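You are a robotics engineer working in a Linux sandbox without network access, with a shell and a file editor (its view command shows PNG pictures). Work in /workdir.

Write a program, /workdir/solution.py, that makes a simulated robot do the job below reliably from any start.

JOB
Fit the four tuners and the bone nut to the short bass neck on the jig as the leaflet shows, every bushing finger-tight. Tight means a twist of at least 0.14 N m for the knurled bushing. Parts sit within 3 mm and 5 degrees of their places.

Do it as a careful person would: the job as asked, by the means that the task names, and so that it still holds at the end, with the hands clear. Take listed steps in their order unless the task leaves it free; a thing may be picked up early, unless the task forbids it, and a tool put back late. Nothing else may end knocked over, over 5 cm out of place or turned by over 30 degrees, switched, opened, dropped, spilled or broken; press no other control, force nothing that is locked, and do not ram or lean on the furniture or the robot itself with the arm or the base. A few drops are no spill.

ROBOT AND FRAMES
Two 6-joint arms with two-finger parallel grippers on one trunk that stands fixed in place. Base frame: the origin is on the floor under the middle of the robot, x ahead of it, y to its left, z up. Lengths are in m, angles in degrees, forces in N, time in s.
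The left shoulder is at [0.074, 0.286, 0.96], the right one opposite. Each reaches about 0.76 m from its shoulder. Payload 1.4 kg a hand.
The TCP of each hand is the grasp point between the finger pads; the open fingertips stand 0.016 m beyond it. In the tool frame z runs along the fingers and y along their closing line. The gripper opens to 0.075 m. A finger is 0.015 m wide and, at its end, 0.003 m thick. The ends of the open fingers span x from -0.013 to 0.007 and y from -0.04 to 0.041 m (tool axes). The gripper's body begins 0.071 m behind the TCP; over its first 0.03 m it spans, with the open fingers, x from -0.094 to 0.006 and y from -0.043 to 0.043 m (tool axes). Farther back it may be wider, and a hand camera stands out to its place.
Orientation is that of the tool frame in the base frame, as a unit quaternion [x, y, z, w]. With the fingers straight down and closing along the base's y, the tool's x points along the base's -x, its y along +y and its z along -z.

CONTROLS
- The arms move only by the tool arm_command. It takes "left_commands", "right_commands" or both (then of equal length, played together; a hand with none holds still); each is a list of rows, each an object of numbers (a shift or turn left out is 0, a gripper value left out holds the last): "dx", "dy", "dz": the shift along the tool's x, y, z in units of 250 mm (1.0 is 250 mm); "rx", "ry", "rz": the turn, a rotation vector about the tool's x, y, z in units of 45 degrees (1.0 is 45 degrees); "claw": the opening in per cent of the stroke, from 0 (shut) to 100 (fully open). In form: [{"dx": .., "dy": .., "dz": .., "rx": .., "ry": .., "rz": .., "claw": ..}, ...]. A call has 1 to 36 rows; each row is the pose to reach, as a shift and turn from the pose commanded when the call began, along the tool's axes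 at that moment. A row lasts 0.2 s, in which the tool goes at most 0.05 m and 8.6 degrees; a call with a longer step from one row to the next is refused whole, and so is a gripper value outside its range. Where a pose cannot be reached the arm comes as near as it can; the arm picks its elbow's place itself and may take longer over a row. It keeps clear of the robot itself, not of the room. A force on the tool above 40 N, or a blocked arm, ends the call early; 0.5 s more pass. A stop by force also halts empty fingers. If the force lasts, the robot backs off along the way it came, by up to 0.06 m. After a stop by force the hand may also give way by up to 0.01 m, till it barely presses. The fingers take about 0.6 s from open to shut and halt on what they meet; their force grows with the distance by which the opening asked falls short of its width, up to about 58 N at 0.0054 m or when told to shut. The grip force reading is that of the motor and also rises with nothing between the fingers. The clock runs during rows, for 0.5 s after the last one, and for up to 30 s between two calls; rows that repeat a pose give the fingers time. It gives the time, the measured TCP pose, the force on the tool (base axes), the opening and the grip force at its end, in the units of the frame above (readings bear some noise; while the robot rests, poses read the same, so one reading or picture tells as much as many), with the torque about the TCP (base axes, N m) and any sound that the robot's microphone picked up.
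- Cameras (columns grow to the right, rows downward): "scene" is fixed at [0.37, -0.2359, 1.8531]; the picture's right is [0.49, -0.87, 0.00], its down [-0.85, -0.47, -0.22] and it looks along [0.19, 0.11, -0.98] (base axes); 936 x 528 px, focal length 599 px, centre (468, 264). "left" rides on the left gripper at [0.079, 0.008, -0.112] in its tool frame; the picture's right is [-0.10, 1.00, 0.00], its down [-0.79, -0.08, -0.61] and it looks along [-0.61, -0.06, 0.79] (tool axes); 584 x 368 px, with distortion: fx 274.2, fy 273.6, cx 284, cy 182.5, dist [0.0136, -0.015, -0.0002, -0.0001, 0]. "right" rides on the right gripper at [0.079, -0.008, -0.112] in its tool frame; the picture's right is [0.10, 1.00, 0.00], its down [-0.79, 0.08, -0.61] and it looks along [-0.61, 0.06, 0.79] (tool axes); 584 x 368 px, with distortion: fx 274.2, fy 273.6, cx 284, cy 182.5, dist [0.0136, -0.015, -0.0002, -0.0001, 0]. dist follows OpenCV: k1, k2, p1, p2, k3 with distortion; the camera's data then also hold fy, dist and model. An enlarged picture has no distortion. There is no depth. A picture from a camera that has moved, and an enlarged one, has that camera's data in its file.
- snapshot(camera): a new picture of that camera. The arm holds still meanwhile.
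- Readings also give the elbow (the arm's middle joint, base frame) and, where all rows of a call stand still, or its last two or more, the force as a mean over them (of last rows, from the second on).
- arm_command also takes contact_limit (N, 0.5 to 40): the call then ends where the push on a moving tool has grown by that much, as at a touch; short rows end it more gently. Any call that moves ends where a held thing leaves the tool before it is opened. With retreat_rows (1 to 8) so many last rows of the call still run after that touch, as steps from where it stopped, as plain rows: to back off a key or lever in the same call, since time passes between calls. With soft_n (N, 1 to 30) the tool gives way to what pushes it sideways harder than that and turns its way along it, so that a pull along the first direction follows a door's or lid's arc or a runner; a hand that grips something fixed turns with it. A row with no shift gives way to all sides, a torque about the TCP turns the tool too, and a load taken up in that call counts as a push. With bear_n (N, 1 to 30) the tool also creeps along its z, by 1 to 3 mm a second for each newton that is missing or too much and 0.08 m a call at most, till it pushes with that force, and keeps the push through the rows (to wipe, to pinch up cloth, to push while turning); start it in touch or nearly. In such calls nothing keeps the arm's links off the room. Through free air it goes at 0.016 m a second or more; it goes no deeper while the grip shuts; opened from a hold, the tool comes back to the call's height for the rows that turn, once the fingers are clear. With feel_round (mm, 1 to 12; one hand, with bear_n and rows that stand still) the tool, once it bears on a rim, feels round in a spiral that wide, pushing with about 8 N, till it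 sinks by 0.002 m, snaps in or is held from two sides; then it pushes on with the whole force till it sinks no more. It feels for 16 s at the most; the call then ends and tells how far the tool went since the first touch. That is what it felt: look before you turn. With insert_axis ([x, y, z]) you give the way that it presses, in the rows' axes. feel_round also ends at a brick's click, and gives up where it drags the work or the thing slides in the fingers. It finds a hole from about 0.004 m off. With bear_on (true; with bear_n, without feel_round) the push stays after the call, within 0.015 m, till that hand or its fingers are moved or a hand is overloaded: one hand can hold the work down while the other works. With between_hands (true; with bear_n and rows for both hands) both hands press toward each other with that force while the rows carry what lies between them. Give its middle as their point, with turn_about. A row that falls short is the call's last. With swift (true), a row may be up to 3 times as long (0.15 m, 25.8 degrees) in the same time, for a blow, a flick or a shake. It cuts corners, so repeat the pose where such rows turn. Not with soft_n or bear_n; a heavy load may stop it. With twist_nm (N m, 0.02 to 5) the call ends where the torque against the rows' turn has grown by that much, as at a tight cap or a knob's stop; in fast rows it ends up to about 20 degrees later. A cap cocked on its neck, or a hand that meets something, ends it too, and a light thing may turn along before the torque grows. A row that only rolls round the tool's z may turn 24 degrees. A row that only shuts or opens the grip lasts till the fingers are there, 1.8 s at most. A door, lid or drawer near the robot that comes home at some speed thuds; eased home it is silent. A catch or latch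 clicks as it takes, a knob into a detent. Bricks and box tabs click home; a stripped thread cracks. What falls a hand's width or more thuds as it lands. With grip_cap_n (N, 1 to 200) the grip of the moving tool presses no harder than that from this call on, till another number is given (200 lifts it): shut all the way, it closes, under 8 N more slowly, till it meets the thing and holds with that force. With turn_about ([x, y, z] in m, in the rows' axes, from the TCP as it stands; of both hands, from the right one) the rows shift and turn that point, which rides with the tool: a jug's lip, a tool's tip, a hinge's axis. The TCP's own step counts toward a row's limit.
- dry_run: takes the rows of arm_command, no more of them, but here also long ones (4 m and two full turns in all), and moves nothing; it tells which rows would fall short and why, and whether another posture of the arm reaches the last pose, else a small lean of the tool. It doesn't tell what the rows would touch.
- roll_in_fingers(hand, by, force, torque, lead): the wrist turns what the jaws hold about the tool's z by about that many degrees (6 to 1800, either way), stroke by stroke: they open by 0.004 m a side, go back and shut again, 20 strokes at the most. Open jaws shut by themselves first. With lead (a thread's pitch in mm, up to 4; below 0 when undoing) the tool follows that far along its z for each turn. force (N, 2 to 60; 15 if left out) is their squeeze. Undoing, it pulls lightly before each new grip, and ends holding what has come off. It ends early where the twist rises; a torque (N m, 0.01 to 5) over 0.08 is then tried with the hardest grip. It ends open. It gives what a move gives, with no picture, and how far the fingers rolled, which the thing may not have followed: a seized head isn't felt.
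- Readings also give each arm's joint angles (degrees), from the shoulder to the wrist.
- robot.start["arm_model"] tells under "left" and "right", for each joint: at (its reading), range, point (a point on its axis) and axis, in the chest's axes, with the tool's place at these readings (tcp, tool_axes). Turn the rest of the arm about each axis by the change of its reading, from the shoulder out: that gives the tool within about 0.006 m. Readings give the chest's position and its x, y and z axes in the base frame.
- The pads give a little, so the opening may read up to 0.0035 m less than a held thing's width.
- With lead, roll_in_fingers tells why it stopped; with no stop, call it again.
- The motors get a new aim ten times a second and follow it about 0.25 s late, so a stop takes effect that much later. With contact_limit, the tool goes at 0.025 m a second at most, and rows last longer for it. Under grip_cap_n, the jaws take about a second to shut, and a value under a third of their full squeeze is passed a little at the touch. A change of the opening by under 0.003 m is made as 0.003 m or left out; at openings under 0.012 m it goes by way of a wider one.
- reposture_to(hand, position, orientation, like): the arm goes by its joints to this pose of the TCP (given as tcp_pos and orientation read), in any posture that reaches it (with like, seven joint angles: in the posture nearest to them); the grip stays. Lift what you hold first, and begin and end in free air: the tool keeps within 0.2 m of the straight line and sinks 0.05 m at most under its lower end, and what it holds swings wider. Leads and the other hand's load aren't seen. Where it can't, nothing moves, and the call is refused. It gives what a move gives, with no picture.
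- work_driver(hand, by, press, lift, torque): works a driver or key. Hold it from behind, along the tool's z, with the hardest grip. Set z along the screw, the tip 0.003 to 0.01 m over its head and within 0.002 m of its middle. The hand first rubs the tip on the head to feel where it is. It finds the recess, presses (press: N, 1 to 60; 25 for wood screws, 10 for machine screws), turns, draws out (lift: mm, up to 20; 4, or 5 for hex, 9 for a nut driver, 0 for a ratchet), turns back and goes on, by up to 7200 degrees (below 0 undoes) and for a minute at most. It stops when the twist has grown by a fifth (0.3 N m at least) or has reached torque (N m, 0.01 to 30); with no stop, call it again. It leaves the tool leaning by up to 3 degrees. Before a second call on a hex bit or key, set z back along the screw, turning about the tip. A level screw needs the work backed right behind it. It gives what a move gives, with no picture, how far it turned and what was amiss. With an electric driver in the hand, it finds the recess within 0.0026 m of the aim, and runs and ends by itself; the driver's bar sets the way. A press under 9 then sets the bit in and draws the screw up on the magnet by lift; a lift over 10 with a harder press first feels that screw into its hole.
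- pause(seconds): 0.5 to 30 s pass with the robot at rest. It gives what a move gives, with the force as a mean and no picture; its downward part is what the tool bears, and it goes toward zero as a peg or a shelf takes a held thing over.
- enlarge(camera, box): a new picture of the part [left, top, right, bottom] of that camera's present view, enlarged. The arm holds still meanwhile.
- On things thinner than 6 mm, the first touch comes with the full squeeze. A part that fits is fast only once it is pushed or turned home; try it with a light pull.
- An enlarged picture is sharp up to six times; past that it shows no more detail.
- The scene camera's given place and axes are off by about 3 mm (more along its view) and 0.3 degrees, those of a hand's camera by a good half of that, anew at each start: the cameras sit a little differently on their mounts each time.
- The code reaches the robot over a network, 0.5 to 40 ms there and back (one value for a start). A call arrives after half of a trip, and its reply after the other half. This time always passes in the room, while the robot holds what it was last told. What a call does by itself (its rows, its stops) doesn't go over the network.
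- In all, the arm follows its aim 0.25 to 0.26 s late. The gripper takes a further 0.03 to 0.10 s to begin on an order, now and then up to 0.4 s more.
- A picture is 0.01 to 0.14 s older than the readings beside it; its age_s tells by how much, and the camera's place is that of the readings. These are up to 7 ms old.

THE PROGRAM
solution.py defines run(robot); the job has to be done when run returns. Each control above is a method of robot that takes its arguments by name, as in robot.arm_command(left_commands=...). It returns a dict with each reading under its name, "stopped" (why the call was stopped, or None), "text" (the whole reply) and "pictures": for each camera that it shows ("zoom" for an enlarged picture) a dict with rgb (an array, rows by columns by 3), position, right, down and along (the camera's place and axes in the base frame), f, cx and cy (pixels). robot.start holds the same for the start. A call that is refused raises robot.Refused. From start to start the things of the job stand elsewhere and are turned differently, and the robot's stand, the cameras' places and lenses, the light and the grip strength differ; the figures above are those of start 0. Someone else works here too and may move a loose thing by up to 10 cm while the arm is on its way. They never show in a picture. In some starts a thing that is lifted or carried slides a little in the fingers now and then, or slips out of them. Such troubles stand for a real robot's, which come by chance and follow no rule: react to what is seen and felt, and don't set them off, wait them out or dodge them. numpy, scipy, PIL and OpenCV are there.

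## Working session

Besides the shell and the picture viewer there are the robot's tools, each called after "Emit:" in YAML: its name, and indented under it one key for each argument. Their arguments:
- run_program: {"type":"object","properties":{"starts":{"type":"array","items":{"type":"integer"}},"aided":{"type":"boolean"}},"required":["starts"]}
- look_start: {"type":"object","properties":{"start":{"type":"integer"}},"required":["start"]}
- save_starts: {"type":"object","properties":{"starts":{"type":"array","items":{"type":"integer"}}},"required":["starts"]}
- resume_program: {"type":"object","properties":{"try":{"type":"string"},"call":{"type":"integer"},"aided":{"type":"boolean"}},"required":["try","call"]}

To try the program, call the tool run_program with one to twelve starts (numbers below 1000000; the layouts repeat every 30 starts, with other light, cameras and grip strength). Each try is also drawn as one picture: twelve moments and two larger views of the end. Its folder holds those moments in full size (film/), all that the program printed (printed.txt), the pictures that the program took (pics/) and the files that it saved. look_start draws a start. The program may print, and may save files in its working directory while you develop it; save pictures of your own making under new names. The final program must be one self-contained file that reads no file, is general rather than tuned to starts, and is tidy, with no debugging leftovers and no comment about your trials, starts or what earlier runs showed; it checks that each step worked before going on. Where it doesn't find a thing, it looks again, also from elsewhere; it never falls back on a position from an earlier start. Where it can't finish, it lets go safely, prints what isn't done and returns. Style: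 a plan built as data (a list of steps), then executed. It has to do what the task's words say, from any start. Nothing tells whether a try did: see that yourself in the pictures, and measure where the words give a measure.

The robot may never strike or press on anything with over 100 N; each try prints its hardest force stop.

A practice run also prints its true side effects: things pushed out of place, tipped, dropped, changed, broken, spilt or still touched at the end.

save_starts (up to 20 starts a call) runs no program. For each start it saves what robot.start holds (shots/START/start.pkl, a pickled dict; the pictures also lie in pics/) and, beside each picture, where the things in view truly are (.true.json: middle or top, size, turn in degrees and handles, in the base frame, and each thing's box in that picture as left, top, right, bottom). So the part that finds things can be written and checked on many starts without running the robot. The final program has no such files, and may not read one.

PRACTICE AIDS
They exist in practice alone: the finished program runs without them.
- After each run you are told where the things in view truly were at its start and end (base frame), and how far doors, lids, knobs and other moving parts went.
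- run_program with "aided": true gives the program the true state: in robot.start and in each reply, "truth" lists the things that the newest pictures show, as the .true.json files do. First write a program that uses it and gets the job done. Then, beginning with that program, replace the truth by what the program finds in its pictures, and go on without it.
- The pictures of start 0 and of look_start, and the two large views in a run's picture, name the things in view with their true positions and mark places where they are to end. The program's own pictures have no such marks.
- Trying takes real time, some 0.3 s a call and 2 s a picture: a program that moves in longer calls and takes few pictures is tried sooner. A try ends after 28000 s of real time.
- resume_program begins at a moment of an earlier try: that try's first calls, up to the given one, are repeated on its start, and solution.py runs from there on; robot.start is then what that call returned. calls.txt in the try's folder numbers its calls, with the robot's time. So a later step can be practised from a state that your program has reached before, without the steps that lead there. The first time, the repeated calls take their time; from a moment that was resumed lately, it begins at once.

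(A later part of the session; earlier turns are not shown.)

```bash
cd /workdir && cat src/30_arm.py
```

```text
# ---------------------------------------------------------------- the arms (joints in degrees)

UPPER_ARM, FOREARM, CRANK, WRIST, HAND, TCP_OFFSET = 0.264, 0.2522, 13.76, 0.0739, 0.1664, 0.044
LEAST_BEND, BEND = 10, np.array([0, -0.49, 1, -0.51, 0, 0])
LIMITS = np.array([[-148, -88, CRANK + LEAST_BEND, -88, 2, -118], [173, 118, 175, 88, 178, 118]])
FOLDED = np.array([-120.0, 8, 96, 61, 90, 0])
STIFFNESS = np.array([80.0, 80, 80, 10, 10, 10]) * DEG
BACKLASH = np.array([0.11, 0.06, 0.01, 0.02, 0.09, 0.05])
SCATTER = np.array([0.12, 0.22, 0.4, 0.25, 0.15, 0.14])
MOST_BIAS = np.array([0.15, 0.25, 0, 0.3, 0.15, 0.15])
LEAST_STEP = np.array([0.15, 0.45, 0.5, 0.2, 0.15, 0.15])
JOINT_SETS = [np.flatnonzero(chosen) for chosen in itertools.product((0, 1), repeat=6)][1:]
TRIMS = 14
STROKE = 0.075
PAD = np.array([2.0, 0.0, 10.3]) * MM
NO_LOAD = (0.0, (0, 0, 0))
DOWN, SIDEWAYS = np.eye(6)[[1, 4]]

# An arm that rests further than this behind its aim counts as blocked.  Under a heavy load, the
# joints that are to stay are therefore left to their friction.
MOST_LEAD, EASED = np.array([0.06, 9 * DEG]), np.array([0, 0.7, 0.7, 0.7, 0, 0])

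# What the filter learns: joint offsets, the shoulder's pose, two link lengths, the give of three
# joints under gravity, a rest that holds only near the present posture, and a shift of the tool.
ERROR_START = np.r_[np.zeros(6), 2 * MM, 0, -3 * MM, 0, -0.7 * DEG, 0, 0, 0, 0.06, 0, 0.24, np.zeros(9)]
ERROR_SPREAD = np.r_[0.6, 0.8, 0.6, 3.2, 1.6, 2.2, spread(6, 2, 0.35, 0.15), MM, MM,
                     0.04, 0.1, 0.2, spread(0.8, 0.8, 0.17, 0.17), 3.5 * MM, 1.5 * MM, 2 * MM]
LOCAL, TOOL_SHIFT = slice(17, 23), slice(23, 26)
UPRIGHT = np.array([0.0, 30, 90, 60, 90, 0])


def shoulder(side):
    return np.array([0.06, -0.3 * side, 0.96])


def chain(side, q, longer=(0.0, 0.0)):
    """The tool's pose, and each joint's axis with a point on it; side is 1 for the right arm."""
    swing = shift(*shoulder(side)) @ turn("z", side * q[0])
    pitches = np.array([q[1], q[1] + q[2] - CRANK, q[1] + q[2] + q[3]]) * DEG
    lengths = np.array([UPPER_ARM + longer[0], FOREARM + longer[1], WRIST])
    local = np.zeros((6, 3))
    local[2:5, 0], local[2:5, 2] = (lengths * np.sin(pitches)).cumsum(), (lengths * np.cos(pitches)).cumsum()
    local[1:, 0] += 0.02
    local[5] = local[4]
    wrist = swing @ shift(*local[4]) @ turn("y", pitches[2] / DEG) @ turn("x", side * (q[4] - 90))
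    axes = np.array([(0, 0, side), *[swing[:3, 1]] * 3, side * wrist[:3, 0], side * wrist[:3, 2]])
    return wrist @ turn("z", side * q[5]) @ shift(TCP_OFFSET, 0, HAND), axes, apply(swing, local)


def joints_for(side, pose):
    """The joint angles for a pose of the tool; the elbow comes out straight where it is too far."""
    wrist = apply(pose, (-TCP_OFFSET, 0, -HAND)) - shoulder(side)
    swing = np.arctan2(wrist[1], wrist[0]) / DEG
    local = turn("z", -swing) @ pose
    across, pitch = np.arcsin(np.clip(-local[1, 2], -1, 1)), np.arctan2(local[0, 2], local[2, 2]) % (2 * np.pi)
    roll = heading(turn("x", -across / DEG) @ turn("y", -pitch / DEG) @ local)
    out, up = np.hypot(*wrist[:2]) - 0.02 - WRIST * np.sin(pitch), wrist[2] - WRIST * np.cos(pitch)
    bend = np.arccos(np.clip((out ** 2 + up ** 2 - UPPER_ARM ** 2 - FOREARM ** 2)
                             / (2 * UPPER_ARM * FOREARM), -1, 1))
    lift = np.arctan2(out, up) - np.arctan2(FOREARM * np.sin(bend), UPPER_ARM + FOREARM * np.cos(bend))
    return np.array([side * swing, lift / DEG, bend / DEG + CRANK, (pitch - lift - bend) / DEG - CRANK,
                     side * across / DEG + 90, side * roll])


def jacobian(side, q, point=(0, 0, 0)):
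    """The shift of a point that rides with the tool, and the tool's turn, for one degree of each joint."""
    tool, axes, points = chain(side, q)
    return np.vstack([np.cross(axes, apply(tool, point) - points).T, axes.T]) * DEG


def damped(slope, miss, damping):
    """The damped least-squares step that makes up for a miss."""
    return slope.T @ np.linalg.solve(slope @ slope.T + damping ** 2 * np.eye(len(miss)), miss)


def gravity(side, q, load=NO_LOAD):
    """The torques on the joints from the arm's own weight, and from a load (kg, place in tool axes)."""
    tool, axes, points = chain(side, q)
    places = np.vstack([points[2:5], apply(tool, [(-0.041, 0, -0.11), load[1]])])
    lever = places[:, None] - points
    torques = 9.81 * (axes[:, 1] * lever[..., 0] - axes[:, 0] * lever[..., 1])
    carried = np.arange(6) <= np.array([[1], [2], [3], [5]])
    return np.array([1.1, 0.68, 0.22, 1.0]) @ (torques[:4] * carried), load[0] * torques[4]


def room(q):
    """How many degrees the joints keep from their limits."""
    return min((q - LIMITS[0]).min(), (LIMITS[1] - q).min())


class Arm:
    """One arm: where it truly is, and moves that allow for its friction.

    aim holds what the joints were last told; after a halt that is known only roughly, and the arm
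    is adrift.  q holds their readings plus the nudge, and is what postures are planned in.
    pose() gives the hand's place among the things, as learned from pictures.
    """

    def __init__(self, robot, name):
        self.robot, self.name, self.side = robot, name, 1 if name == "right" else -1
        self.errors, self.doubt = ERROR_START.copy(), np.diag(ERROR_SPREAD ** 2)
        self.q = self.reading = self.aim = self.mount = self.held = self.grip = self.taken_from = self.held_width = None
        self.play, self.bias, self.bias_doubt = np.zeros(6), np.zeros(6), np.full(6, 0.01)
        self.load, self.adrift, self.offset_slope = NO_LOAD, True, jacobian(self.side, UPRIGHT)[:3]
        self.read(robot.start)
        self.last_seen_at = self.q

    def read(self, reply):
        rounded = np.delete(reply[self.name + "_joint angles"], 2)
        miss = reply[self.name + "_tcp_pos"] - chain(self.side, rounded)[0][:3, 3]
        self.reading = rounded + damped(jacobian(self.side, rounded)[:3], miss, 0.0035)
        q = self.reading + self.nudge(self.reading)
        if self.q is not None:
            step = q - self.q
            self.play = np.clip(self.play - step * (np.abs(step) > 0.07), -BACKLASH, BACKLASH)
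        self.q, self.width = q, reply[self.name + "_grip_width"]
        self.force, self.moment = (np.array(reply[self.name + key]) for key in ("_ft_force", "_moment"))
        if self.held:
            self.held.pose = self.pose() @ self.grip

    # ---- where the hand is

    def nudge(self, reading, errors=None):
        """How far the joints stand from a reading, so that their offsets hardly shift an upright tool.

        It grows as the elbow straightens, and follows the reading by about a degree a row.
        """
        errors = self.errors if errors is None else errors
        twist = np.r_[errors[TOOL_SHIFT] - self.offset_slope @ errors[:6], 0, 0, 0]
        return damped(jacobian(self.side, reading), twist, 0.01 * DEG)

    def lost_bend(self, q):
        """The square of the least bend that the nudge leaves the elbow; below zero where it straightens it."""
        return 4 * self.nudge(q)[2] * (q[2] - CRANK)

    def reachable(self, q):
        """The posture within the joints' limits; where the elbow would be too straight, the hand falls short."""
        for _ in range(3):
            q = q + max(CRANK + np.sqrt(LEAST_BEND ** 2 + max(self.lost_bend(q), 0)) - q[2], 0) * BEND
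        return np.clip(q, *LIMITS)

    def reading_for(self, q):
        reading = q = self.reachable(q)
        for _ in range(3):
            elbow = (q[2] + CRANK + np.sqrt(max((q[2] - CRANK) ** 2 - self.lost_bend(reading), 0))) / 2
            reading = q - self.nudge(reading + (elbow - reading[2]) * BEND)
        return reading

    def pose(self, q=None, errors=None):
        if q is None:
            q = self.q if errors is None else self.reading + self.nudge(self.reading, errors)
        errors = self.errors if errors is None else errors
        bent = q + errors[:6] + self.play
        bent[1:4] += errors[14:17] * sum(gravity(self.side, q, self.load))[1:4]
        tool = motion(errors[6:12], shoulder(self.side)) @ chain(self.side, bent, errors[12:14])[0]
        return motion(errors[LOCAL], tool[:3, 3]) @ tool

    def solve(self, pose, rounds=3):
        """The posture in which the hand is at that pose."""
        q = joints_for(self.side, pose)
        for _ in range(rounds):
            q = joints_for(self.side, chain(self.side, q)[0] @ inverse(self.pose(q)) @ pose)
        return q

    def eye(self):
        """The camera's pose, how it depends on the errors, and its covariance."""
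        fade = np.ones(len(self.errors))
        fade[LOCAL] = np.exp(-np.sqrt(np.sum((self.q - self.last_seen_at) ** 2) + 9) / 50)
        self.last_seen_at = self.q
        self.errors = ERROR_START + fade * (self.errors - ERROR_START)
        self.doubt = self.doubt * np.outer(fade, fade) + np.diag((1 - fade ** 2) * ERROR_SPREAD ** 2)
        eye = self.pose() @ self.mount
        slope = np.stack([gap(self.pose(errors=self.errors + 0.01 * step) @ self.mount, eye) / (0.01 * step.sum())
                          for step in np.diag(ERROR_SPREAD)], 1)
        return eye, slope, slope @ self.doubt @ slope.T

    def learn(self, slope, miss, information):
        """Takes in how far the camera was found from where it was thought to be."""
        noise = slope @ self.doubt @ slope.T + np.diag(spread(0.25, 0.25, 0.05, 0.05) ** 2)
        gain = self.doubt @ slope.T @ information @ np.linalg.inv(noise @ information + np.eye(6))
        self.errors = self.errors + gain @ miss
        self.doubt = self.doubt - gain @ slope @ self.doubt
        self.q = self.reading + self.nudge(self.reading)
        if self.held:
            self.held.pose = self.pose() @ self.grip

    def hold(self, part, mass, middle=(0, 0, 0)):
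        """Notes that the fingers have shut on a part, which has brought it to their middle."""
        self.held, self.grip = part, inverse(self.pose()) @ part.pose
        self.taken_from, self.held_width = part.pose, self.width
        self.grip[1, 3] -= apply(self.grip, middle)[1]
        self.load = (mass, apply(self.grip, middle))
        part.pose = self.pose() @ self.grip

    def holding(self):
        return self.held is not None and abs(self.width - self.held_width) < min(0.5 * self.held_width, 0.005)

    @property
    def laden(self):
        return self.load[0] > 0.2

    # ---- moves

    def lead(self, q, way):
        """How far the joints' aim has to lead so that they come to rest at q, each going that way or not at all."""
        own, load = gravity(self.side, q, self.load)
        torque, way = np.abs(own + load), np.where(way == 0, EASED * self.laden, way)
        ahead = np.array([0.22, 0.25, 0.6, 0.42, 0.6, 0.5]) + np.array([0, 0.085, 0, 0.42, 0.4, 0]) * torque
        behind = np.array([0.22, 0.0, 0.82, 0.35, 0.6, 0.5]) + np.array([0, 0.148, 0, 0.62, 0.4, 0]) * torque
        return self.bias - load / STIFFNESS + (ahead - behind) / 2 + way * (ahead + behind) / 2

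    def aim_for(self, q, way):
        return self.reading_for(q) + self.lead(q, way)

    def rows_between(self, start, end, pace):
        """The tool's poses from one aim to another, close enough for a row each and for the nudge to keep up."""
        count = 1
        while True:
            aims = np.linspace(start, end, count + 1)
            poses = [chain(self.side, aim)[0] for aim in aims]
            gaps = np.array([gap(b, a) for a, b in zip(poses, poses[1:])]).reshape(-1, 2, 3)
            nudges = np.abs(np.diff([[*self.nudge(aim), 100 / (aim[2] - CRANK)] for aim in aims], axis=0))
            excess = max((np.linalg.norm(gaps, axis=2) / (0.049, 8.4 * DEG)).max() / pace,
                         (nudges[:, :6].max(1) + nudges[:, 6]).max() / 1.1)
            if excess < 1:
                return poses[1:]
            count = int(count * excess) + 1

    def send(self, aims, width=None, hold=2, pace=1.0, wait=0, **options):
        """Goes through the aims, in as many rows as the limits of a row ask for."""
        poses, last = [chain(self.side, self.aim)[0]] * (1 + wait), self.aim
        for aim in aims:
            aim = np.clip(aim, *LIMITS)
            poses, last = poses + self.rows_between(last, aim, pace), aim
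        poses += poses[-1:] * hold
        self.aim = last
        for first in range(0, len(poses) - 1, 36):
            rows = []
            for pose in poses[first + 1:first + 37]:
                twist = gap(inverse(poses[first]) @ pose, np.eye(4)) / np.repeat([0.25, 45 * DEG], 3)
                rows.append(dict(zip(("dx", "dy", "dz", "rx", "ry", "rz"), twist.tolist())))
                if width is not None:
                    rows[-1]["claw"] = float(np.clip(100 * width / STROKE, 0, 100))
            reply = self.robot.arm_command(**{self.name + "_commands": rows}, **options)
            self.read(reply)
            if reply["stopped"]:
                self.aim, self.adrift = self.reading, True
                raise Halt(f"the {self.name} arm was stopped: {reply['stopped']}")

    def reposture(self, q):
        """Goes to a posture by the robot's own means, after which its aim is known again."""
        tool = chain(self.side, q)[0]
        self.read(self.robot.reposture_to(
            hand=self.name, position=tool[:3, 3].tolist(), like=np.insert(q, 2, 0).tolist(),
            orientation=Rotation.from_matrix(tool[:3, :3]).as_quat().tolist()))
        self.aim, self.adrift = np.array(q, float), False

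    def find_aim(self):
        """Ends being adrift; the hand has to be in free air."""
        if self.adrift:
            self.reposture(np.clip(self.aim_for(self.q, 0), LIMITS[0] + 1, LIMITS[1] - 1))

    def aims_along(self, path):
        aims = []
        for start, end in zip([self.q] + list(path), path):
            way = np.sign(end - start) * (np.abs(end - start) > 0.12)
            if np.abs(end - start).max() > 12:
                aims.append(self.aim_for(start + (end - start) * 3 / np.abs(end - start).max(), way))
            if way.any():
                pieces = int(abs(end[2] - start[2]) / 25) + 1
                aims += [self.aim_for(q, way) for q in np.linspace(start, end, pieces + 1)[1:]]
        return aims

    def follow(self, path, **options):
        """Goes through the postures of a path."""
        aims = self.aims_along(path)
        self.send(aims + (aims[-1:] + [self.aim_for(path[-1], 0)]) * self.laden, **options)

    def line(self, target, pace=0.4, **options):
        """Goes straight to a pose."""
        start = self.pose()
        way = gap(target, start)
        count = int(max(np.linalg.norm(way[:3]) / 0.015, np.linalg.norm(way[3:]) / (6 * DEG))) + 1
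        self.follow([self.solve(motion(way * share, start[:3, 3]) @ start)
                     for share in np.arange(1, count + 1) / count], pace=pace, **options)

    def lifted(self, q, height, joints=(1, 3)):
        """The posture with the pads that much higher, by the shoulder and the wrist alone."""
        q, goal = np.array(q, float), apply(chain(self.side, q)[0], PAD) + (0, 0, height)
        rows = slice(2 if len(joints) == 1 else 0, 3)
        for _ in range(3):
            miss = goal - apply(chain(self.side, q)[0], PAD)
            q[list(joints)] += np.linalg.lstsq(jacobian(self.side, q, PAD)[rows, joints], miss[rows], rcond=None)[0]
        return q

    def rise(self, height, **options):
        """Goes straight up or down, while the joints that land least exactly stay stuck."""
        count = int(abs(height) / 0.012) + 1
        self.follow([self.lifted(self.q, height * (i + 1) / count) for i in range(count)], **options)

    def press(self, depth, push=0.0):
        """Lowers the hand by the shoulder alone, which then pushes as if to go further by push."""
        self.send([self.aim_for(self.q, 0)] + [self.aim_for(self.lifted(self.q, -share * (depth + push), (1,)), DOWN)
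                                               for share in np.linspace(0, 1, 5)])

    def bear(self, push):
        """After a move down, has the shoulder push as if to go further by that much."""
        self.send([self.aim + self.lifted(self.q, -push, (1,)) - self.q])

    def sway(self, angle):
        """While the shoulder pushes, has the wrist draw the hand slowly to either side."""
        self.send([self.aim + side * angle * SIDEWAYS for side in (1, -1, 0)], pace=0.05)

    def step(self, change):
        """Turns some joints a little and leaves the others stuck."""
        way, start = np.sign(change), self.q
        goal = start + (self.play + change + way * BACKLASH) * np.abs(way)
        lead = self.lead(goal, way)
        further = way * (way * (self.aim - self.reading - (goal - start + lead)) + 0.18).clip(0)
        expected = self.reading_for(goal) + further
        self.send([expected + lead])
        moved = way * (self.q - start) > 0.1
        gain = moved * self.bias_doubt / (self.bias_doubt + SCATTER ** 2)
        self.bias = (self.bias + gain * (expected - self.reading).clip(-1, 1)).clip(-MOST_BIAS, MOST_BIAS)
        self.bias_doubt = (1 - gain) * self.bias_doubt + 0.02 * SCATTER ** 2

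    def miss(self, target, point, hover=None):
        """How far a point of the hand is from its target, and how the joints change that.

        With hover, the hand should stand that much higher, on the arc along which press() goes.
        """
        miss, slope = gap(target @ shift(*point), self.pose() @ shift(*point)), jacobian(self.side, self.q, point)
        if hover is None:
            return miss, slope
        shear = np.eye(6)
        shear[:, 2] = -slope[:, 1] / slope[2, 1]
        shear[2, 2] = 1
        return shear @ miss + hover * np.eye(6)[2], shear @ slope

    def overreach(self, change):
        """How much a step would leave the laden arm too far behind its aim."""
        if not self.laden:
            return 0.0
        lag = jacobian(self.side, self.q) @ self.lead(self.q, np.sign(change))
        return max((np.linalg.norm(lag.reshape(2, 3), axis=1) / MOST_LEAD).max() - 1, 0) ** 2

    def settle(self, target, tolerance, point=PAD, hover=None, tries=TRIMS):
        """Trims the hand's pose, by the joints that land most exactly and ever less strictly.

        It tells how many steps that took.
        """
        for steps in range(tries):
            miss, slope = self.miss(target, point, hover)
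            miss, slope = miss / tolerance, slope / tolerance[:, None]
            if np.abs(miss).max() < max(1, 0.7 + 0.1 * steps):
                return steps
            options = []
            for joints in JOINT_SETS:
                some, change = slope[:, joints], np.zeros(6)
                change[joints] = damped(some, miss, 0.14)
                change[joints] = np.copysign(np.abs(change).clip(LEAST_STEP, 6), change)[joints]
                rest = np.abs(miss - slope @ change)
                cost = 4 * np.sum((rest - 0.5).clip(0) ** 2) + 0.3 * rest @ rest + 2000 * self.overreach(change)
                options.append((cost + 0.15 * np.sum((some * SCATTER[joints]) ** 2), change))
            self.step(min(options, key=lambda option: option[0])[1])
        return tries

    def fingers(self, width, hold=3, **options):
        self.send([self.aim], width, hold, **options)
```

```bash
cd /workdir && cat src/40_cell.py src/50_grips.py
```

```text
# ---------------------------------------------------------------- the bench and what is on it

WORK_AREA = np.array([(0.28, -0.74), (0.80, 0.66)])
BENCH_EDGE = -0.3

# For each kind: how many there are, the height of its top, the hues in which it stands out,
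# the headings to try, and how well the picture has to match at the least.
SEARCH = {
    "jig": (1, 22, [(-1, 0, 0)], range(-12, 13, 3), 0.25),
    "neck": (1, 24, [(0.8, 0.55, -0.3)], range(-42, 43, 3), 0.3),
    "rest": (1, 6, [(-0.6, -0.6, -0.4)], range(-45, 46, 3), 0.4),
    "tuner": (4, 12, [(-0.55, 0, 1)], range(0, 360, 10), 0.15),
    "nut": (1, NUT_HIGH, [(0, 0.4, 0.9)], range(0, 180, 10), 0.42),
    "bushing": (4, BUSHING_HIGH, [(0.6, 0.3, -0.75), (0.35, 0, -1), (0.7, 0.7, 0)], [0], 0.3),
    "washer": (4, WASHER_THICK, [(-0.6, -0.4, -0.1)], [0], 0.2),
    "tuner on its left": (0, 26, [(-0.55, 0, 1)], range(0, 360, 10), 0.4),
    "tuner on its right": (0, 26, [(-0.55, 0, 1)], range(0, 360, 10), 0.4),
    "tuner on its back": (0, 30, [(-0.55, 0, 1)], range(0, 360, 10), 0.4),
    "nut on its side": (0, 4.8, [(0, 0.4, 0.9)], range(0, 180, 10), 0.5),
}


def hand_pose(place, yaw, lean):
    """A hand with a level closing line whose fingers lean from straight down toward a heading."""
    return shift(*place) @ turn("z", yaw) @ turn("y", 180 - lean)


class Cell:
    """The robot with its arms, the loose things, and those that have been fitted."""

    def __init__(self, robot):
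        self.robot, self.arms = robot, [Arm(robot, "left"), Arm(robot, "right")]
        self.loose, self.fitted, self.missed = [], {}, []
        self.scene, self.scene_error = None, np.eye(4)

    @property
    def things(self):
        return self.loose + list(self.fitted.values())

    @property
    def jig(self):
        return self.fitted["jig", 0]

    def loose_parts(self, kind, goal):
        """The loose parts of a kind, the nearest to the goal first."""
        parts = [part for part in self.loose if part.kind == kind]
        if not parts:
            raise Setback(f"no loose {kind} is to be seen")
        return sorted(parts, key=lambda part: np.linalg.norm(part.place - goal[:3, 3]))

    def relief(self, margin, without=None):
        surroundings = [Thing("surroundings", self.jig.pose)] if self.fitted else []
        return Relief([thing for thing in self.things if thing is not without] + surroundings, margin)

    def on_bench(self, place):
        return not self.fitted or apply(inverse(self.jig.pose), place)[0] > BENCH_EDGE

    def misgiving(self, hand):
        """The cost of a pose of the hand that is like one in which it has missed a part."""
        return sum(3 * np.exp(-np.sum((gap(hand, pose) / spread(25, 4, 20, 20)) ** 2)) for pose in self.missed)

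    # ---- from above

    def enlarged(self, left, top, width, height):
        reply = self.robot.enlarge(camera="scene", box=[left, top, left + width, top + height])
        view = View(reply["pictures"]["zoom"])
        view.pose = self.scene_error @ view.pose
        return view

    def panorama(self):
        """The whole view of the scene camera, three times as sharp."""
        self.scene = self.scene or View(self.robot.snapshot(camera="scene")["pictures"]["scene"])
        width, height = (self.scene.size // 3).tolist()
        tiles = [[self.enlarged(j * width, i * height, width, height) for j in range(3)] for i in range(3)]
        view = tiles[0][0]
        view.rgb, view.size = np.vstack([np.hstack([tile.rgb for tile in row]) for row in tiles]), 3 * view.size
        return view

    def close_up(self, place):
        size = self.scene.size // 6
        corner = np.clip(self.scene.project(place) - size / 2, 0, self.scene.size - size).astype(int)
        return self.enlarged(*corner.tolist(), *size.tolist())

    def sightings(self, view, kind, shape, raised):
        """For each ground, the poses in which a picture may show a thing: on the bench, or on other things."""
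        _, top, hues, yaws, _ = SEARCH[kind]
        relief = self.relief(0 if raised else 0.005)
        grounds = [(BENCH, WORK_AREA, WOOD, hue) for hue in hues if not raised]
        for thing in self.things * raised:
            for solid in thing.solids:
                if np.ptp(solid.corners[:, :2], axis=0).min() > 0.04 and len(solid.ends):
                    corners = apply(thing.pose, solid.corners)
                    region = corners[:, :2].min(0) - 0.006, corners[:, :2].max(0) + 0.006
                    grounds.append((corners[:, 2].max(), region, solid.colour))
        for level, *ground in grounds:
            model = Thing(shape, shift(z=level))
            model.solids = model.solids[-1:] if kind in TIPPED else model.solids
            poses = likely_poses(view, model, top, yaws, *ground)
            poses = [(relief.lay(Thing(shape, pose)) if raised else pose, score) for pose, score in poses[:60]
                     if relief.headroom(pose[None, :3, 3]) > -MM and self.on_bench(pose[:3, 3])]
            yield [(pose, score) for pose, score in poses if slant(pose) < 50]

    def examine(self, view, kind, thing):
        """The best fit near a sighting, with its pose; seen at a slant, that may be off by the side that shows."""
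        _, top, _, yaws, _ = SEARCH[kind]
        ray, swing = thing.place - view.pose[:3, 3], 0.6 * DEG * (yaws[-1] - yaws[0]) / len(yaws)
        spans = (0.003 + top * MM * min(np.hypot(*ray[:2]) / -ray[2], 2), 0.003, 0, 0, 0, swing)
        moves = grid(thing.place, turn("z", np.arctan2(ray[1], ray[0]) / DEG)[:3, :3], spans, (MM,) * 5 + (swing / 3,))
        fit = best_fit([view], [thing], self.things + [GROUND], thing.place, spread(5, 0, 0, 5 * bool(swing)),
                       moves, 1.5, 2)
        return fit, fit.move @ thing.pose

    def matches(self, view, kind, count, raised):
        """The things of a kind that a picture may show, apart from those that are known, each with its merit.

        A tuner's case looks alike from four sides, so each of them is tried for its key.
        """
        shape, turns = ("tuner from above", (0, 90, 180, 270)) if kind == "tuner" else (kind, (0,))
        for poses in self.sightings(view, kind, shape, raised):
            for pose, score in poses[:2 * count + 2]:
                fit, pose = max((self.examine(view, kind, Thing(shape, pose @ turn("z", yaw))) for yaw in turns),
                                key=lambda entry: (entry[0].quality - 0.45) * entry[0].count)
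                if fit.count > 15 and fit.quality > 0.5 + 0.12 * raised and score * fit.quality > SEARCH[kind][-1]:
                    yield score * fit.quality, Thing(kind, pose)

    def find(self, view, kinds, count, grounds=(False,)):
        """So many of the best matches for those kinds, on the bench (False) or on other things (True)."""
        chosen = []
        found = [match for kind in kinds for raised in grounds for match in self.matches(view, kind, count, raised)]
        for _, thing in sorted(found, key=lambda match: -match[0]):
            if len(chosen) < count and all(np.linalg.norm(thing.place - t.place) > 0.018 for t in chosen):
                chosen.append(thing)
        return chosen

    def seated_washers(self, view):
        """The washers that lie in their seats on the rest's ridge, apart from those that are known."""
        for rest, i in itertools.product([thing for thing in self.loose if thing.kind == "rest"], range(4)):
            seat = Thing("washer", rest.pose @ shift(0, -SEAT_PITCH * MM * i, RIDGE * MM))
            if all(np.linalg.norm(seat.place - thing.place) > 0.01 for thing in self.loose if thing is not rest):
                fit = Fit([view], [seat], self.things + [GROUND], seat.place, spread(1.5, 0, 0, 0), (2, 1.5))
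                if fit.quality > 0.3 and fit.count > 15 and self.lacking("washer"):
                    yield seat.moved(fit.move)

    def lacking(self, kind):
        return max(SEARCH[kind][0] - sum(thing.kind.split()[0] == kind for thing in self.things), 0)

    def find_jig(self, view):
        """Finds the jig; how large and how tilted it appears tells where the scene camera truly is."""
        for jig in self.find(view, ["jig"], 1):
            seen = Fit([view], [jig], [GROUND], jig.place, spread(10, 10, 0.3, 1), (3, 2, 1.5, 1.5)).move @ jig.pose
            place = seen[:3, 3] + view.pose[:3, 2] * (BENCH - seen[2, 3]) / view.pose[2, 2]
            self.fitted["jig", 0] = Thing("jig", standing(*place[:2], heading(seen)))
            self.scene_error = self.jig.pose @ inverse(seen)
            view.pose = self.scene_error @ view.pose
            return
        raise Setback("the jig is not to be seen")

    def take_note(self, view, handled=None):
        """Adds the things that a picture shows and that are not yet known; a part that was handled may have fallen."""
        if not self.fitted:
            self.find_jig(view)
        for kind in SEARCH:
            if kind == "washer":
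                self.loose.extend(self.seated_washers(view))
            if kind == handled and self.lacking(kind):
                self.loose += self.find(view, [name for name in TIPPED if name.startswith(kind)], 1, (False, True))
            for raised in (False, True)[:SEARCH[kind][0]]:
                self.loose += self.find(view, [kind], self.lacking(kind), [raised]) if self.lacking(kind) else []

    def survey(self, handled=None):
        """Finds the things that are not yet known: from above with the arms out of the way, then by the hands."""
        for arm in self.arms:
            self.park(arm)
            arm.doubt = arm.doubt + np.diag(0.2 * ERROR_SPREAD) ** 2
        self.take_note(self.panorama(), handled)
        for side, y in ((0, -0.2), (0, 0.0), (0, 0.17), (1, -0.4), (1, -0.6), (1, -0.78)):
            if any(map(self.lacking, SEARCH)):
                with contextlib.suppress(Setback):
                    self.take_turn(self.arms[side])
                    for view in self.look_round(self.arms[side], y, ((0.3, 0.16, 0, 0), (0.45, 0.15, 0, 10))):
                        self.take_note(view)

    # ---- from the hands

    def hand_view(self, arm):
        view = View(self.robot.snapshot(camera=arm.name)["pictures"][arm.name])
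        if arm.mount is None:
            tool = chain(arm.side, arm.reading)[0]
            fingers = hand_parts(tool, arm.width)
            moves = grid(tool[:3, 3], view.pose[:3, :3], (0.004, 0.004, 0, 0, 0, 0), (MM,) * 6)
            fit = best_fit([view], fingers, [], view.pose[:3, 3], spread(1.2, 1.2, 0.15, 0.15), moves)
            arm.mount = inverse(tool) @ inverse(fit.move) @ view.pose
        return view

    def look(self, arm, anchors=None):
        """Learns where a hand is from what its camera shows of the anchors (of all things, if none are named)."""
        view = self.hand_view(arm)
        view.pose, slope, doubt = arm.eye()
        eye, axes = view.pose[:3, 3], view.pose[:3, :3]
        hand = hand_parts(arm.pose(), arm.width) + [arm.held] * bool(arm.held) + [GROUND]
        sight = np.sqrt(np.trace(doubt[3:, 3:]) / 3 + np.trace(doubt[:3, :3]) / 3 / 0.15 ** 2)
        doubt = doubt + np.diag(spread(2, 2, 0.5, 0.5) ** 2)
        for span in (min(4 * sight, 7.2 * DEG), 9.6 * DEG):
            moves = grid(eye, axes, (0, 0, 0, span, span, 0.6 * span), np.array([0, 0, 0, 0.6, 0.6, 1.5]) * DEG)
            fit = best_fit([view], self.things, hand, eye, doubt, moves, 2.5)
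            miss = gap(fit.move @ shift(*eye), shift(*eye))
            if fit.quality > 0.38 and miss @ np.linalg.solve(doubt, miss) < 45:
                break
            if fit.count < 150:
                return view
        else:
            raise Setback(f"the {arm.name} camera does not show what it should")
        anchors = anchors or self.things
        others = [thing.moved(fit.move) for thing in self.things if thing not in anchors]
        fit = Fit([view], anchors, others + hand, eye, spread(10, 10, 3, 3), (3, 1.5), fit.move)
        arm.learn(slope, gap(inverse(fit.move) @ view.pose, view.pose), fit.information)
        view.pose = arm.pose() @ arm.mount
        return view

    def refit(self, arm, views, things, sigma, least=0.3):
        """Corrects the pose of some things that move as one, and tells what share of their edges is seen."""
        others = [t for t in self.things if t not in things] + hand_parts(arm.pose(), arm.width) + [GROUND]
        pivot = apply(arm.pose(), PAD) if arm.held in things else things[0].skin().mean(0)
        fit = best_fit(views, things, others, pivot, sigma, scatter(pivot, sigma))
        if fit.quality > least:
            for thing in things:
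                thing.pose = fit.move @ thing.pose
            if arm.held in things:
                arm.grip = inverse(arm.pose()) @ arm.held.pose
        return fit.quality

    # ---- getting about

    @staticmethod
    def waypoints(arm, start, end):
        """Postures that keep a wide swing from bulging out: folded up, or on the straight line."""
        if min(start[0], end[0]) < FOLDED[0] + 10 < max(start[0], end[0]):
            return [np.r_[max(start[0], end[0]), FOLDED[1:]]]
        if abs(start[0] - end[0]) < 20:
            return []
        middle = arm.pose((start + end) / 2)
        middle[:3, 3] = (arm.pose(start) + arm.pose(end))[:3, 3] / 2
        return [arm.reachable(arm.solve(middle))]

    def travel(self, arm, goal, **options):
        """Takes an arm to a posture, no higher over the things than it must go."""
        relief, points = self.relief(0.012), hand_skin(STROKE)
        if arm.held:
            points = np.vstack([points, apply(inverse(arm.pose()), arm.held.skin())])
        heights = [arm.pose(q)[2, 3] for q in (arm.q, goal)]
        for level in min(heights) + np.arange(0, 0.2, 0.015):
            ends = [arm.reachable(arm.lifted(q, max(level - z, 0))) for q, z in zip((arm.q, goal), heights)]
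            path = [ends[0], *self.waypoints(arm, *ends), ends[1]]
            postures = np.concatenate([np.linspace(a, b, 20) for a, b in zip(path, path[1:])])
            if all(relief.headroom(apply(arm.pose(q), points)) > 0.012 for q in postures):
                return arm.follow(path + [goal], **options)
        raise Setback(f"the {arm.name} arm has no clear way")

    def park(self, arm):
        """Swings an arm back, where it hides nothing from the scene camera."""
        if arm.aim is None:
            arm.reposture(np.r_[-45, FOLDED[1:]])
        if np.abs(arm.q - FOLDED).max() > 5:
            self.travel(arm, FOLDED)

    def look_round(self, arm, y, stops):
        """Yields the hand's views toward y on the jig; a stop tells how far out, how high, how turned and leaning."""
        toward = apply(self.jig.pose, (-0.1, y, 0)) - shoulder(arm.side)
        bearing = np.arctan2(toward[1], toward[0]) / DEG
        for radius, height, yaw, lean in stops:
            place = apply(standing(*shoulder(arm.side)[:2], bearing), (radius, 0, height))
            self.travel(arm, arm.reachable(arm.solve(hand_pose(place, bearing + yaw, lean))), width=STROKE, hold=4)
            yield self.look(arm)

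    def take_turn(self, arm):
        """Parks the other arm; an arm that has not worked yet first looks round to learn its errors."""
        self.park(self.arms[arm is self.arms[0]])
        stops = ((0.38, 0.15, 0, 5), (0.46, 0.14, 30, 30), (0.5, 0.13, -25, 40)) * (arm.mount is None)
        return not list(self.look_round(arm, -0.25 - 0.15 * arm.side, stops))
# ---------------------------------------------------------------- choosing how to take a part

YAW_STEP = 6
YAWS, LEANS = np.arange(0, 360, YAW_STEP), np.arange(0, 66, 4)


def pinch(yaw, lean, corner, back=0.0):
    """The hand's pose in a part's frame, with the pads on its upright axis, or back from it."""
    height = corner + 4 * (np.sin(lean * DEG) + np.cos(lean * DEG))
    return turn("z", yaw) @ hand_pose((-back * MM, 0, height * MM), 0, lean) @ shift(*-PAD)


@dataclasses.dataclass
class Hold:
    """A way to hold a part; lengths are in mm."""
    width: float            # between the pads
    opening: float          # of the fingers on their way to it
    release: float          # of the fingers as they leave it in its place; 0 if it cannot be fitted so
    force: float            # of the grip
    corners: tuple = ()     # heights of the fingers' lowest corner above its base
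    tilt: float = 0.0       # how far it may lean when it is fitted
    yaws: tuple = tuple(YAWS)
    backs: tuple = (0.0,)   # how far the pads may stay back from its axis
    leans: tuple = tuple(LEANS)

    @property
    def squares(self):
        """Whether the pads meet flat faces, and so turn the part square to them."""
        return len(self.yaws) < len(YAWS)

    @property
    def flush(self):
        """Whether the fingers have to come down on what the part lies on."""
        return 0 < self.corners[0] < 1

    @property
    def grips(self):
        return np.array(list(itertools.product(self.leans, self.corners, self.backs)))


HOLDS = {
    "tuner": [Hold(11.8, 34, 30, 40, (20, 25))],
    "washer": [Hold(24.0, 50, 36, 20, (-3.5,), 16), Hold(24.0, 44, 36, 20, (0.6,), 16)],
    "bushing": [Hold(20.3, 40, 34, 20, (2.0,), 12)],
    "nut": [Hold(4.8, 24, 18, 30, (5.7, 7.0), 12, (0, 180)), Hold(38.0, 52, 0, 20, (1.2,), 0, (90, 270), (0, 4, 5))],
    **dict.fromkeys(TIPPED, [Hold(11.8, 34, 30, 40, (4,), 24, (180,), (3,), LEANS[6:]),
                             Hold(11.8, 34, 0, 40, (4,), 0, (0,), (-3,), LEANS[:7])]),
    "nut on its side": [Hold(38.0, 52, 52, 20, (0.6,), 12, (0, 180), (3.5,)),
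                        Hold(NUT_HIGH, 26, 0, 20, (0.6,), 0, (90, 270), (0, 4))],
}
MASS = {"tuner": 0.06, "neck": 0.42}
PERIOD = {"tuner": 360, "nut": 180, **dict.fromkeys(TIPPED, 360)}


def strain(arm, hand):
    """The cost of a pose of the hand that takes the joints near their limits."""
    if room(joints_for(arm.side, hand)) < -14:
        return np.inf
    q = arm.solve(hand, 1)
    if room(q) > 1:
        q[2] = CRANK + np.sqrt(max((q[2] - CRANK) ** 2 - max(arm.lost_bend(q), 0), 0))
    margins = np.minimum(q - LIMITS[0], LIMITS[1] - q)
    return np.sum((1 - margins / np.array([15, 15, 20, 15, 20, 15])).clip(0) ** 2 * 4) if room(q) > 1 else np.inf


@dataclasses.dataclass
class Leg:
    """One carry: the grip in the part's frame, where the part goes, and how much it then leans."""
    cost: float
    arm: Arm = None
    hold: Hold = None
    grip: np.ndarray = None
    goal: np.ndarray = None
    tilt: float = 0.0
    last: bool = True


class Planner:
    """Finds a grip with which an arm can take a part and fit it, or else a place to set it down first."""

    def __init__(self, cell, part):
        self.cell, self.part = cell, part
        self.reliefs = [cell.relief(margin, part) for margin in (0.002, 0.006, 0.012)]
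        self.alike = range(0, len(YAWS), PERIOD.get(part.kind, YAW_STEP) // YAW_STEP)

    def costs(self, arm, pose, hold, opening):
        """The cost of each heading and grip of the hand for the part at that pose."""
        costs = np.full((len(YAWS), len(hold.grips)), np.inf)
        if np.linalg.norm((pose[:3, 3] - shoulder(arm.side))[:2]) > 0.77:
            return costs
        opened, closed = hand_skin(opening * MM), hand_skin(hold.width * MM)
        for yaw, (j, (lean, corner, back)) in itertools.product(hold.yaws, enumerate(hold.grips)):
            hand = pose @ pinch(yaw, lean, corner, back)
            cost = strain(arm, hand)
            if cost < np.inf:
                points = apply(hand, opened)
                tight = [relief.headroom(points) < 0.5 * MM for relief in self.reliefs]
                blocked = tight[0] or self.reliefs[0].headroom(apply(hand, closed)) < 0.5 * MM
                cost += np.inf if blocked else 1.5 * tight[1] + 0.4 * tight[2] + self.cell.misgiving(hand)
                costs[yaw // YAW_STEP, j] = cost + 0.01 * lean + 0.1 * (corner - hold.corners[0] + back)
        return costs

    @staticmethod
    def pair(start, end, hold, tilt):
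        """For each turn of the part between two tables: the least cost, and the entries that give it."""
        lean, corner, back = np.abs(hold.grips[:, None] - hold.grips).T
        change = np.where((lean <= tilt) & (corner + back == 0), 1.5 * lean / max(tilt, 1), np.inf)
        best = []
        for turned in range(len(YAWS)):
            total = start[:, :, None] + change + np.roll(end, -turned, 0)[:, None]
            best.append((total.min(), *np.unravel_index(total.argmin(), total.shape)))
        return best

    def spots(self, *arms):
        """Free places on the bench, the likeliest for a handover between those arms first."""
        jig = self.cell.jig.place
        x, y = np.meshgrid(np.arange(-0.265, -0.07, 0.01) + jig[0], np.arange(-0.4, jig[1] + 0.13, 0.01))
        places = np.stack([x.ravel(), y.ravel(), np.full(x.size, BENCH)], 1)
        relief = self.reliefs[0]
        free = MM * cv2.distanceTransform(np.uint8(relief.heights == 0), cv2.DIST_L2, 3)[tuple(relief.cells(places).T)]
        rank = 0.1 * np.linalg.norm(places - self.part.place, axis=1) - free.clip(0, 0.045) + 9 * (free < 0.022)
        for arm in arms:
            rank += (np.linalg.norm((places - shoulder(arm.side))[:, :2], axis=1) - 0.48).clip(0)
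        for _ in range(8):
            place = places[rank.argmin()]
            rank[np.linalg.norm(places - place, axis=1) < 0.05] = 99
            yield standing(*place[:2])

    def has_room(self, pose):
        return self.reliefs[1].headroom(Thing(self.part.kind, pose).skin()) > -MM

    def upright_goal(self):
        """Where a part that has fallen over can be stood up, with the most ways for the nearer arm to lean."""
        arm, hold = self.cell.arms[int(self.part.place[1] < 0)], HOLDS[self.part.kind][0]
        goals = [spot @ turn("z", yaw) @ inverse(TIPPED[self.part.kind]) for spot in self.spots(arm) for yaw in YAWS[::3]]
        return min(goals, key=lambda goal: (not self.has_room(goal),
                                            self.costs(arm, goal, hold, hold.release).clip(0, 6).sum()))

    def direct(self, goal, hold, takes):
        """The best carry straight to the goal."""
        best = Leg(np.inf)
        for arm, take in zip(self.cell.arms, takes):
            pairs = self.pair(take, self.costs(arm, goal, hold, hold.release), hold, hold.tilt)
            for turned in self.alike:
                cost, i, j, k = pairs[turned]
                if cost < best.cost:
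                    best = Leg(cost, arm, hold, pinch(YAWS[i], *hold.grips[j]), goal @ turn("z", YAWS[turned]),
                               hold.grips[k, 0] - hold.grips[j, 0])
        return best

    def staged(self, goal, hold, takes, best):
        """A carry to a place on the bench from which the part can be fitted, if that beats the best so far."""
        arms, then = self.cell.arms, [other for other in HOLDS[self.part.kind] if other.release][-1]
        fits = [self.costs(arm, goal, then, then.release) for arm in arms]
        first, second = (int(np.argmin([table.min() for table in tables])) for tables in (takes, fits))
        least = takes[first].min() + fits[second].min() + 3.0
        for spot in self.spots(arms[first], arms[second]):
            if best.cost <= least + 1.2:
                break
            down = self.costs(arms[first], spot, dataclasses.replace(hold, yaws=YAWS), hold.opening)
            up = self.costs(arms[second], spot, dataclasses.replace(then, yaws=YAWS), then.opening)
            back = np.array(self.pair(fits[second], up, then, then.tilt))[:, 0]
            for turned, (cost, i, j, _) in enumerate(self.pair(takes[first], down, hold, 0)):
                cost += np.roll(back, -turned)[self.alike].min() + 3.0
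                pose = spot @ turn("z", YAWS[turned])
                if cost < best.cost and self.has_room(pose):
                    best = Leg(cost, arms[first], hold, pinch(YAWS[i], *hold.grips[j]), pose, 0, False)
        return best

    def leg(self, goal):
        """The next carry that brings the part toward its goal; its cost is infinite if there is none."""
        for hold in HOLDS[self.part.kind]:
            takes = [self.costs(arm, self.part.pose, hold, hold.opening) for arm in self.cell.arms]
            best = self.direct(goal, hold, takes) if hold.release else Leg(np.inf)
            if best.cost > 4.2:
                best = self.staged(goal, hold, takes, best)
            if best.cost < np.inf:
                break
        return best
```

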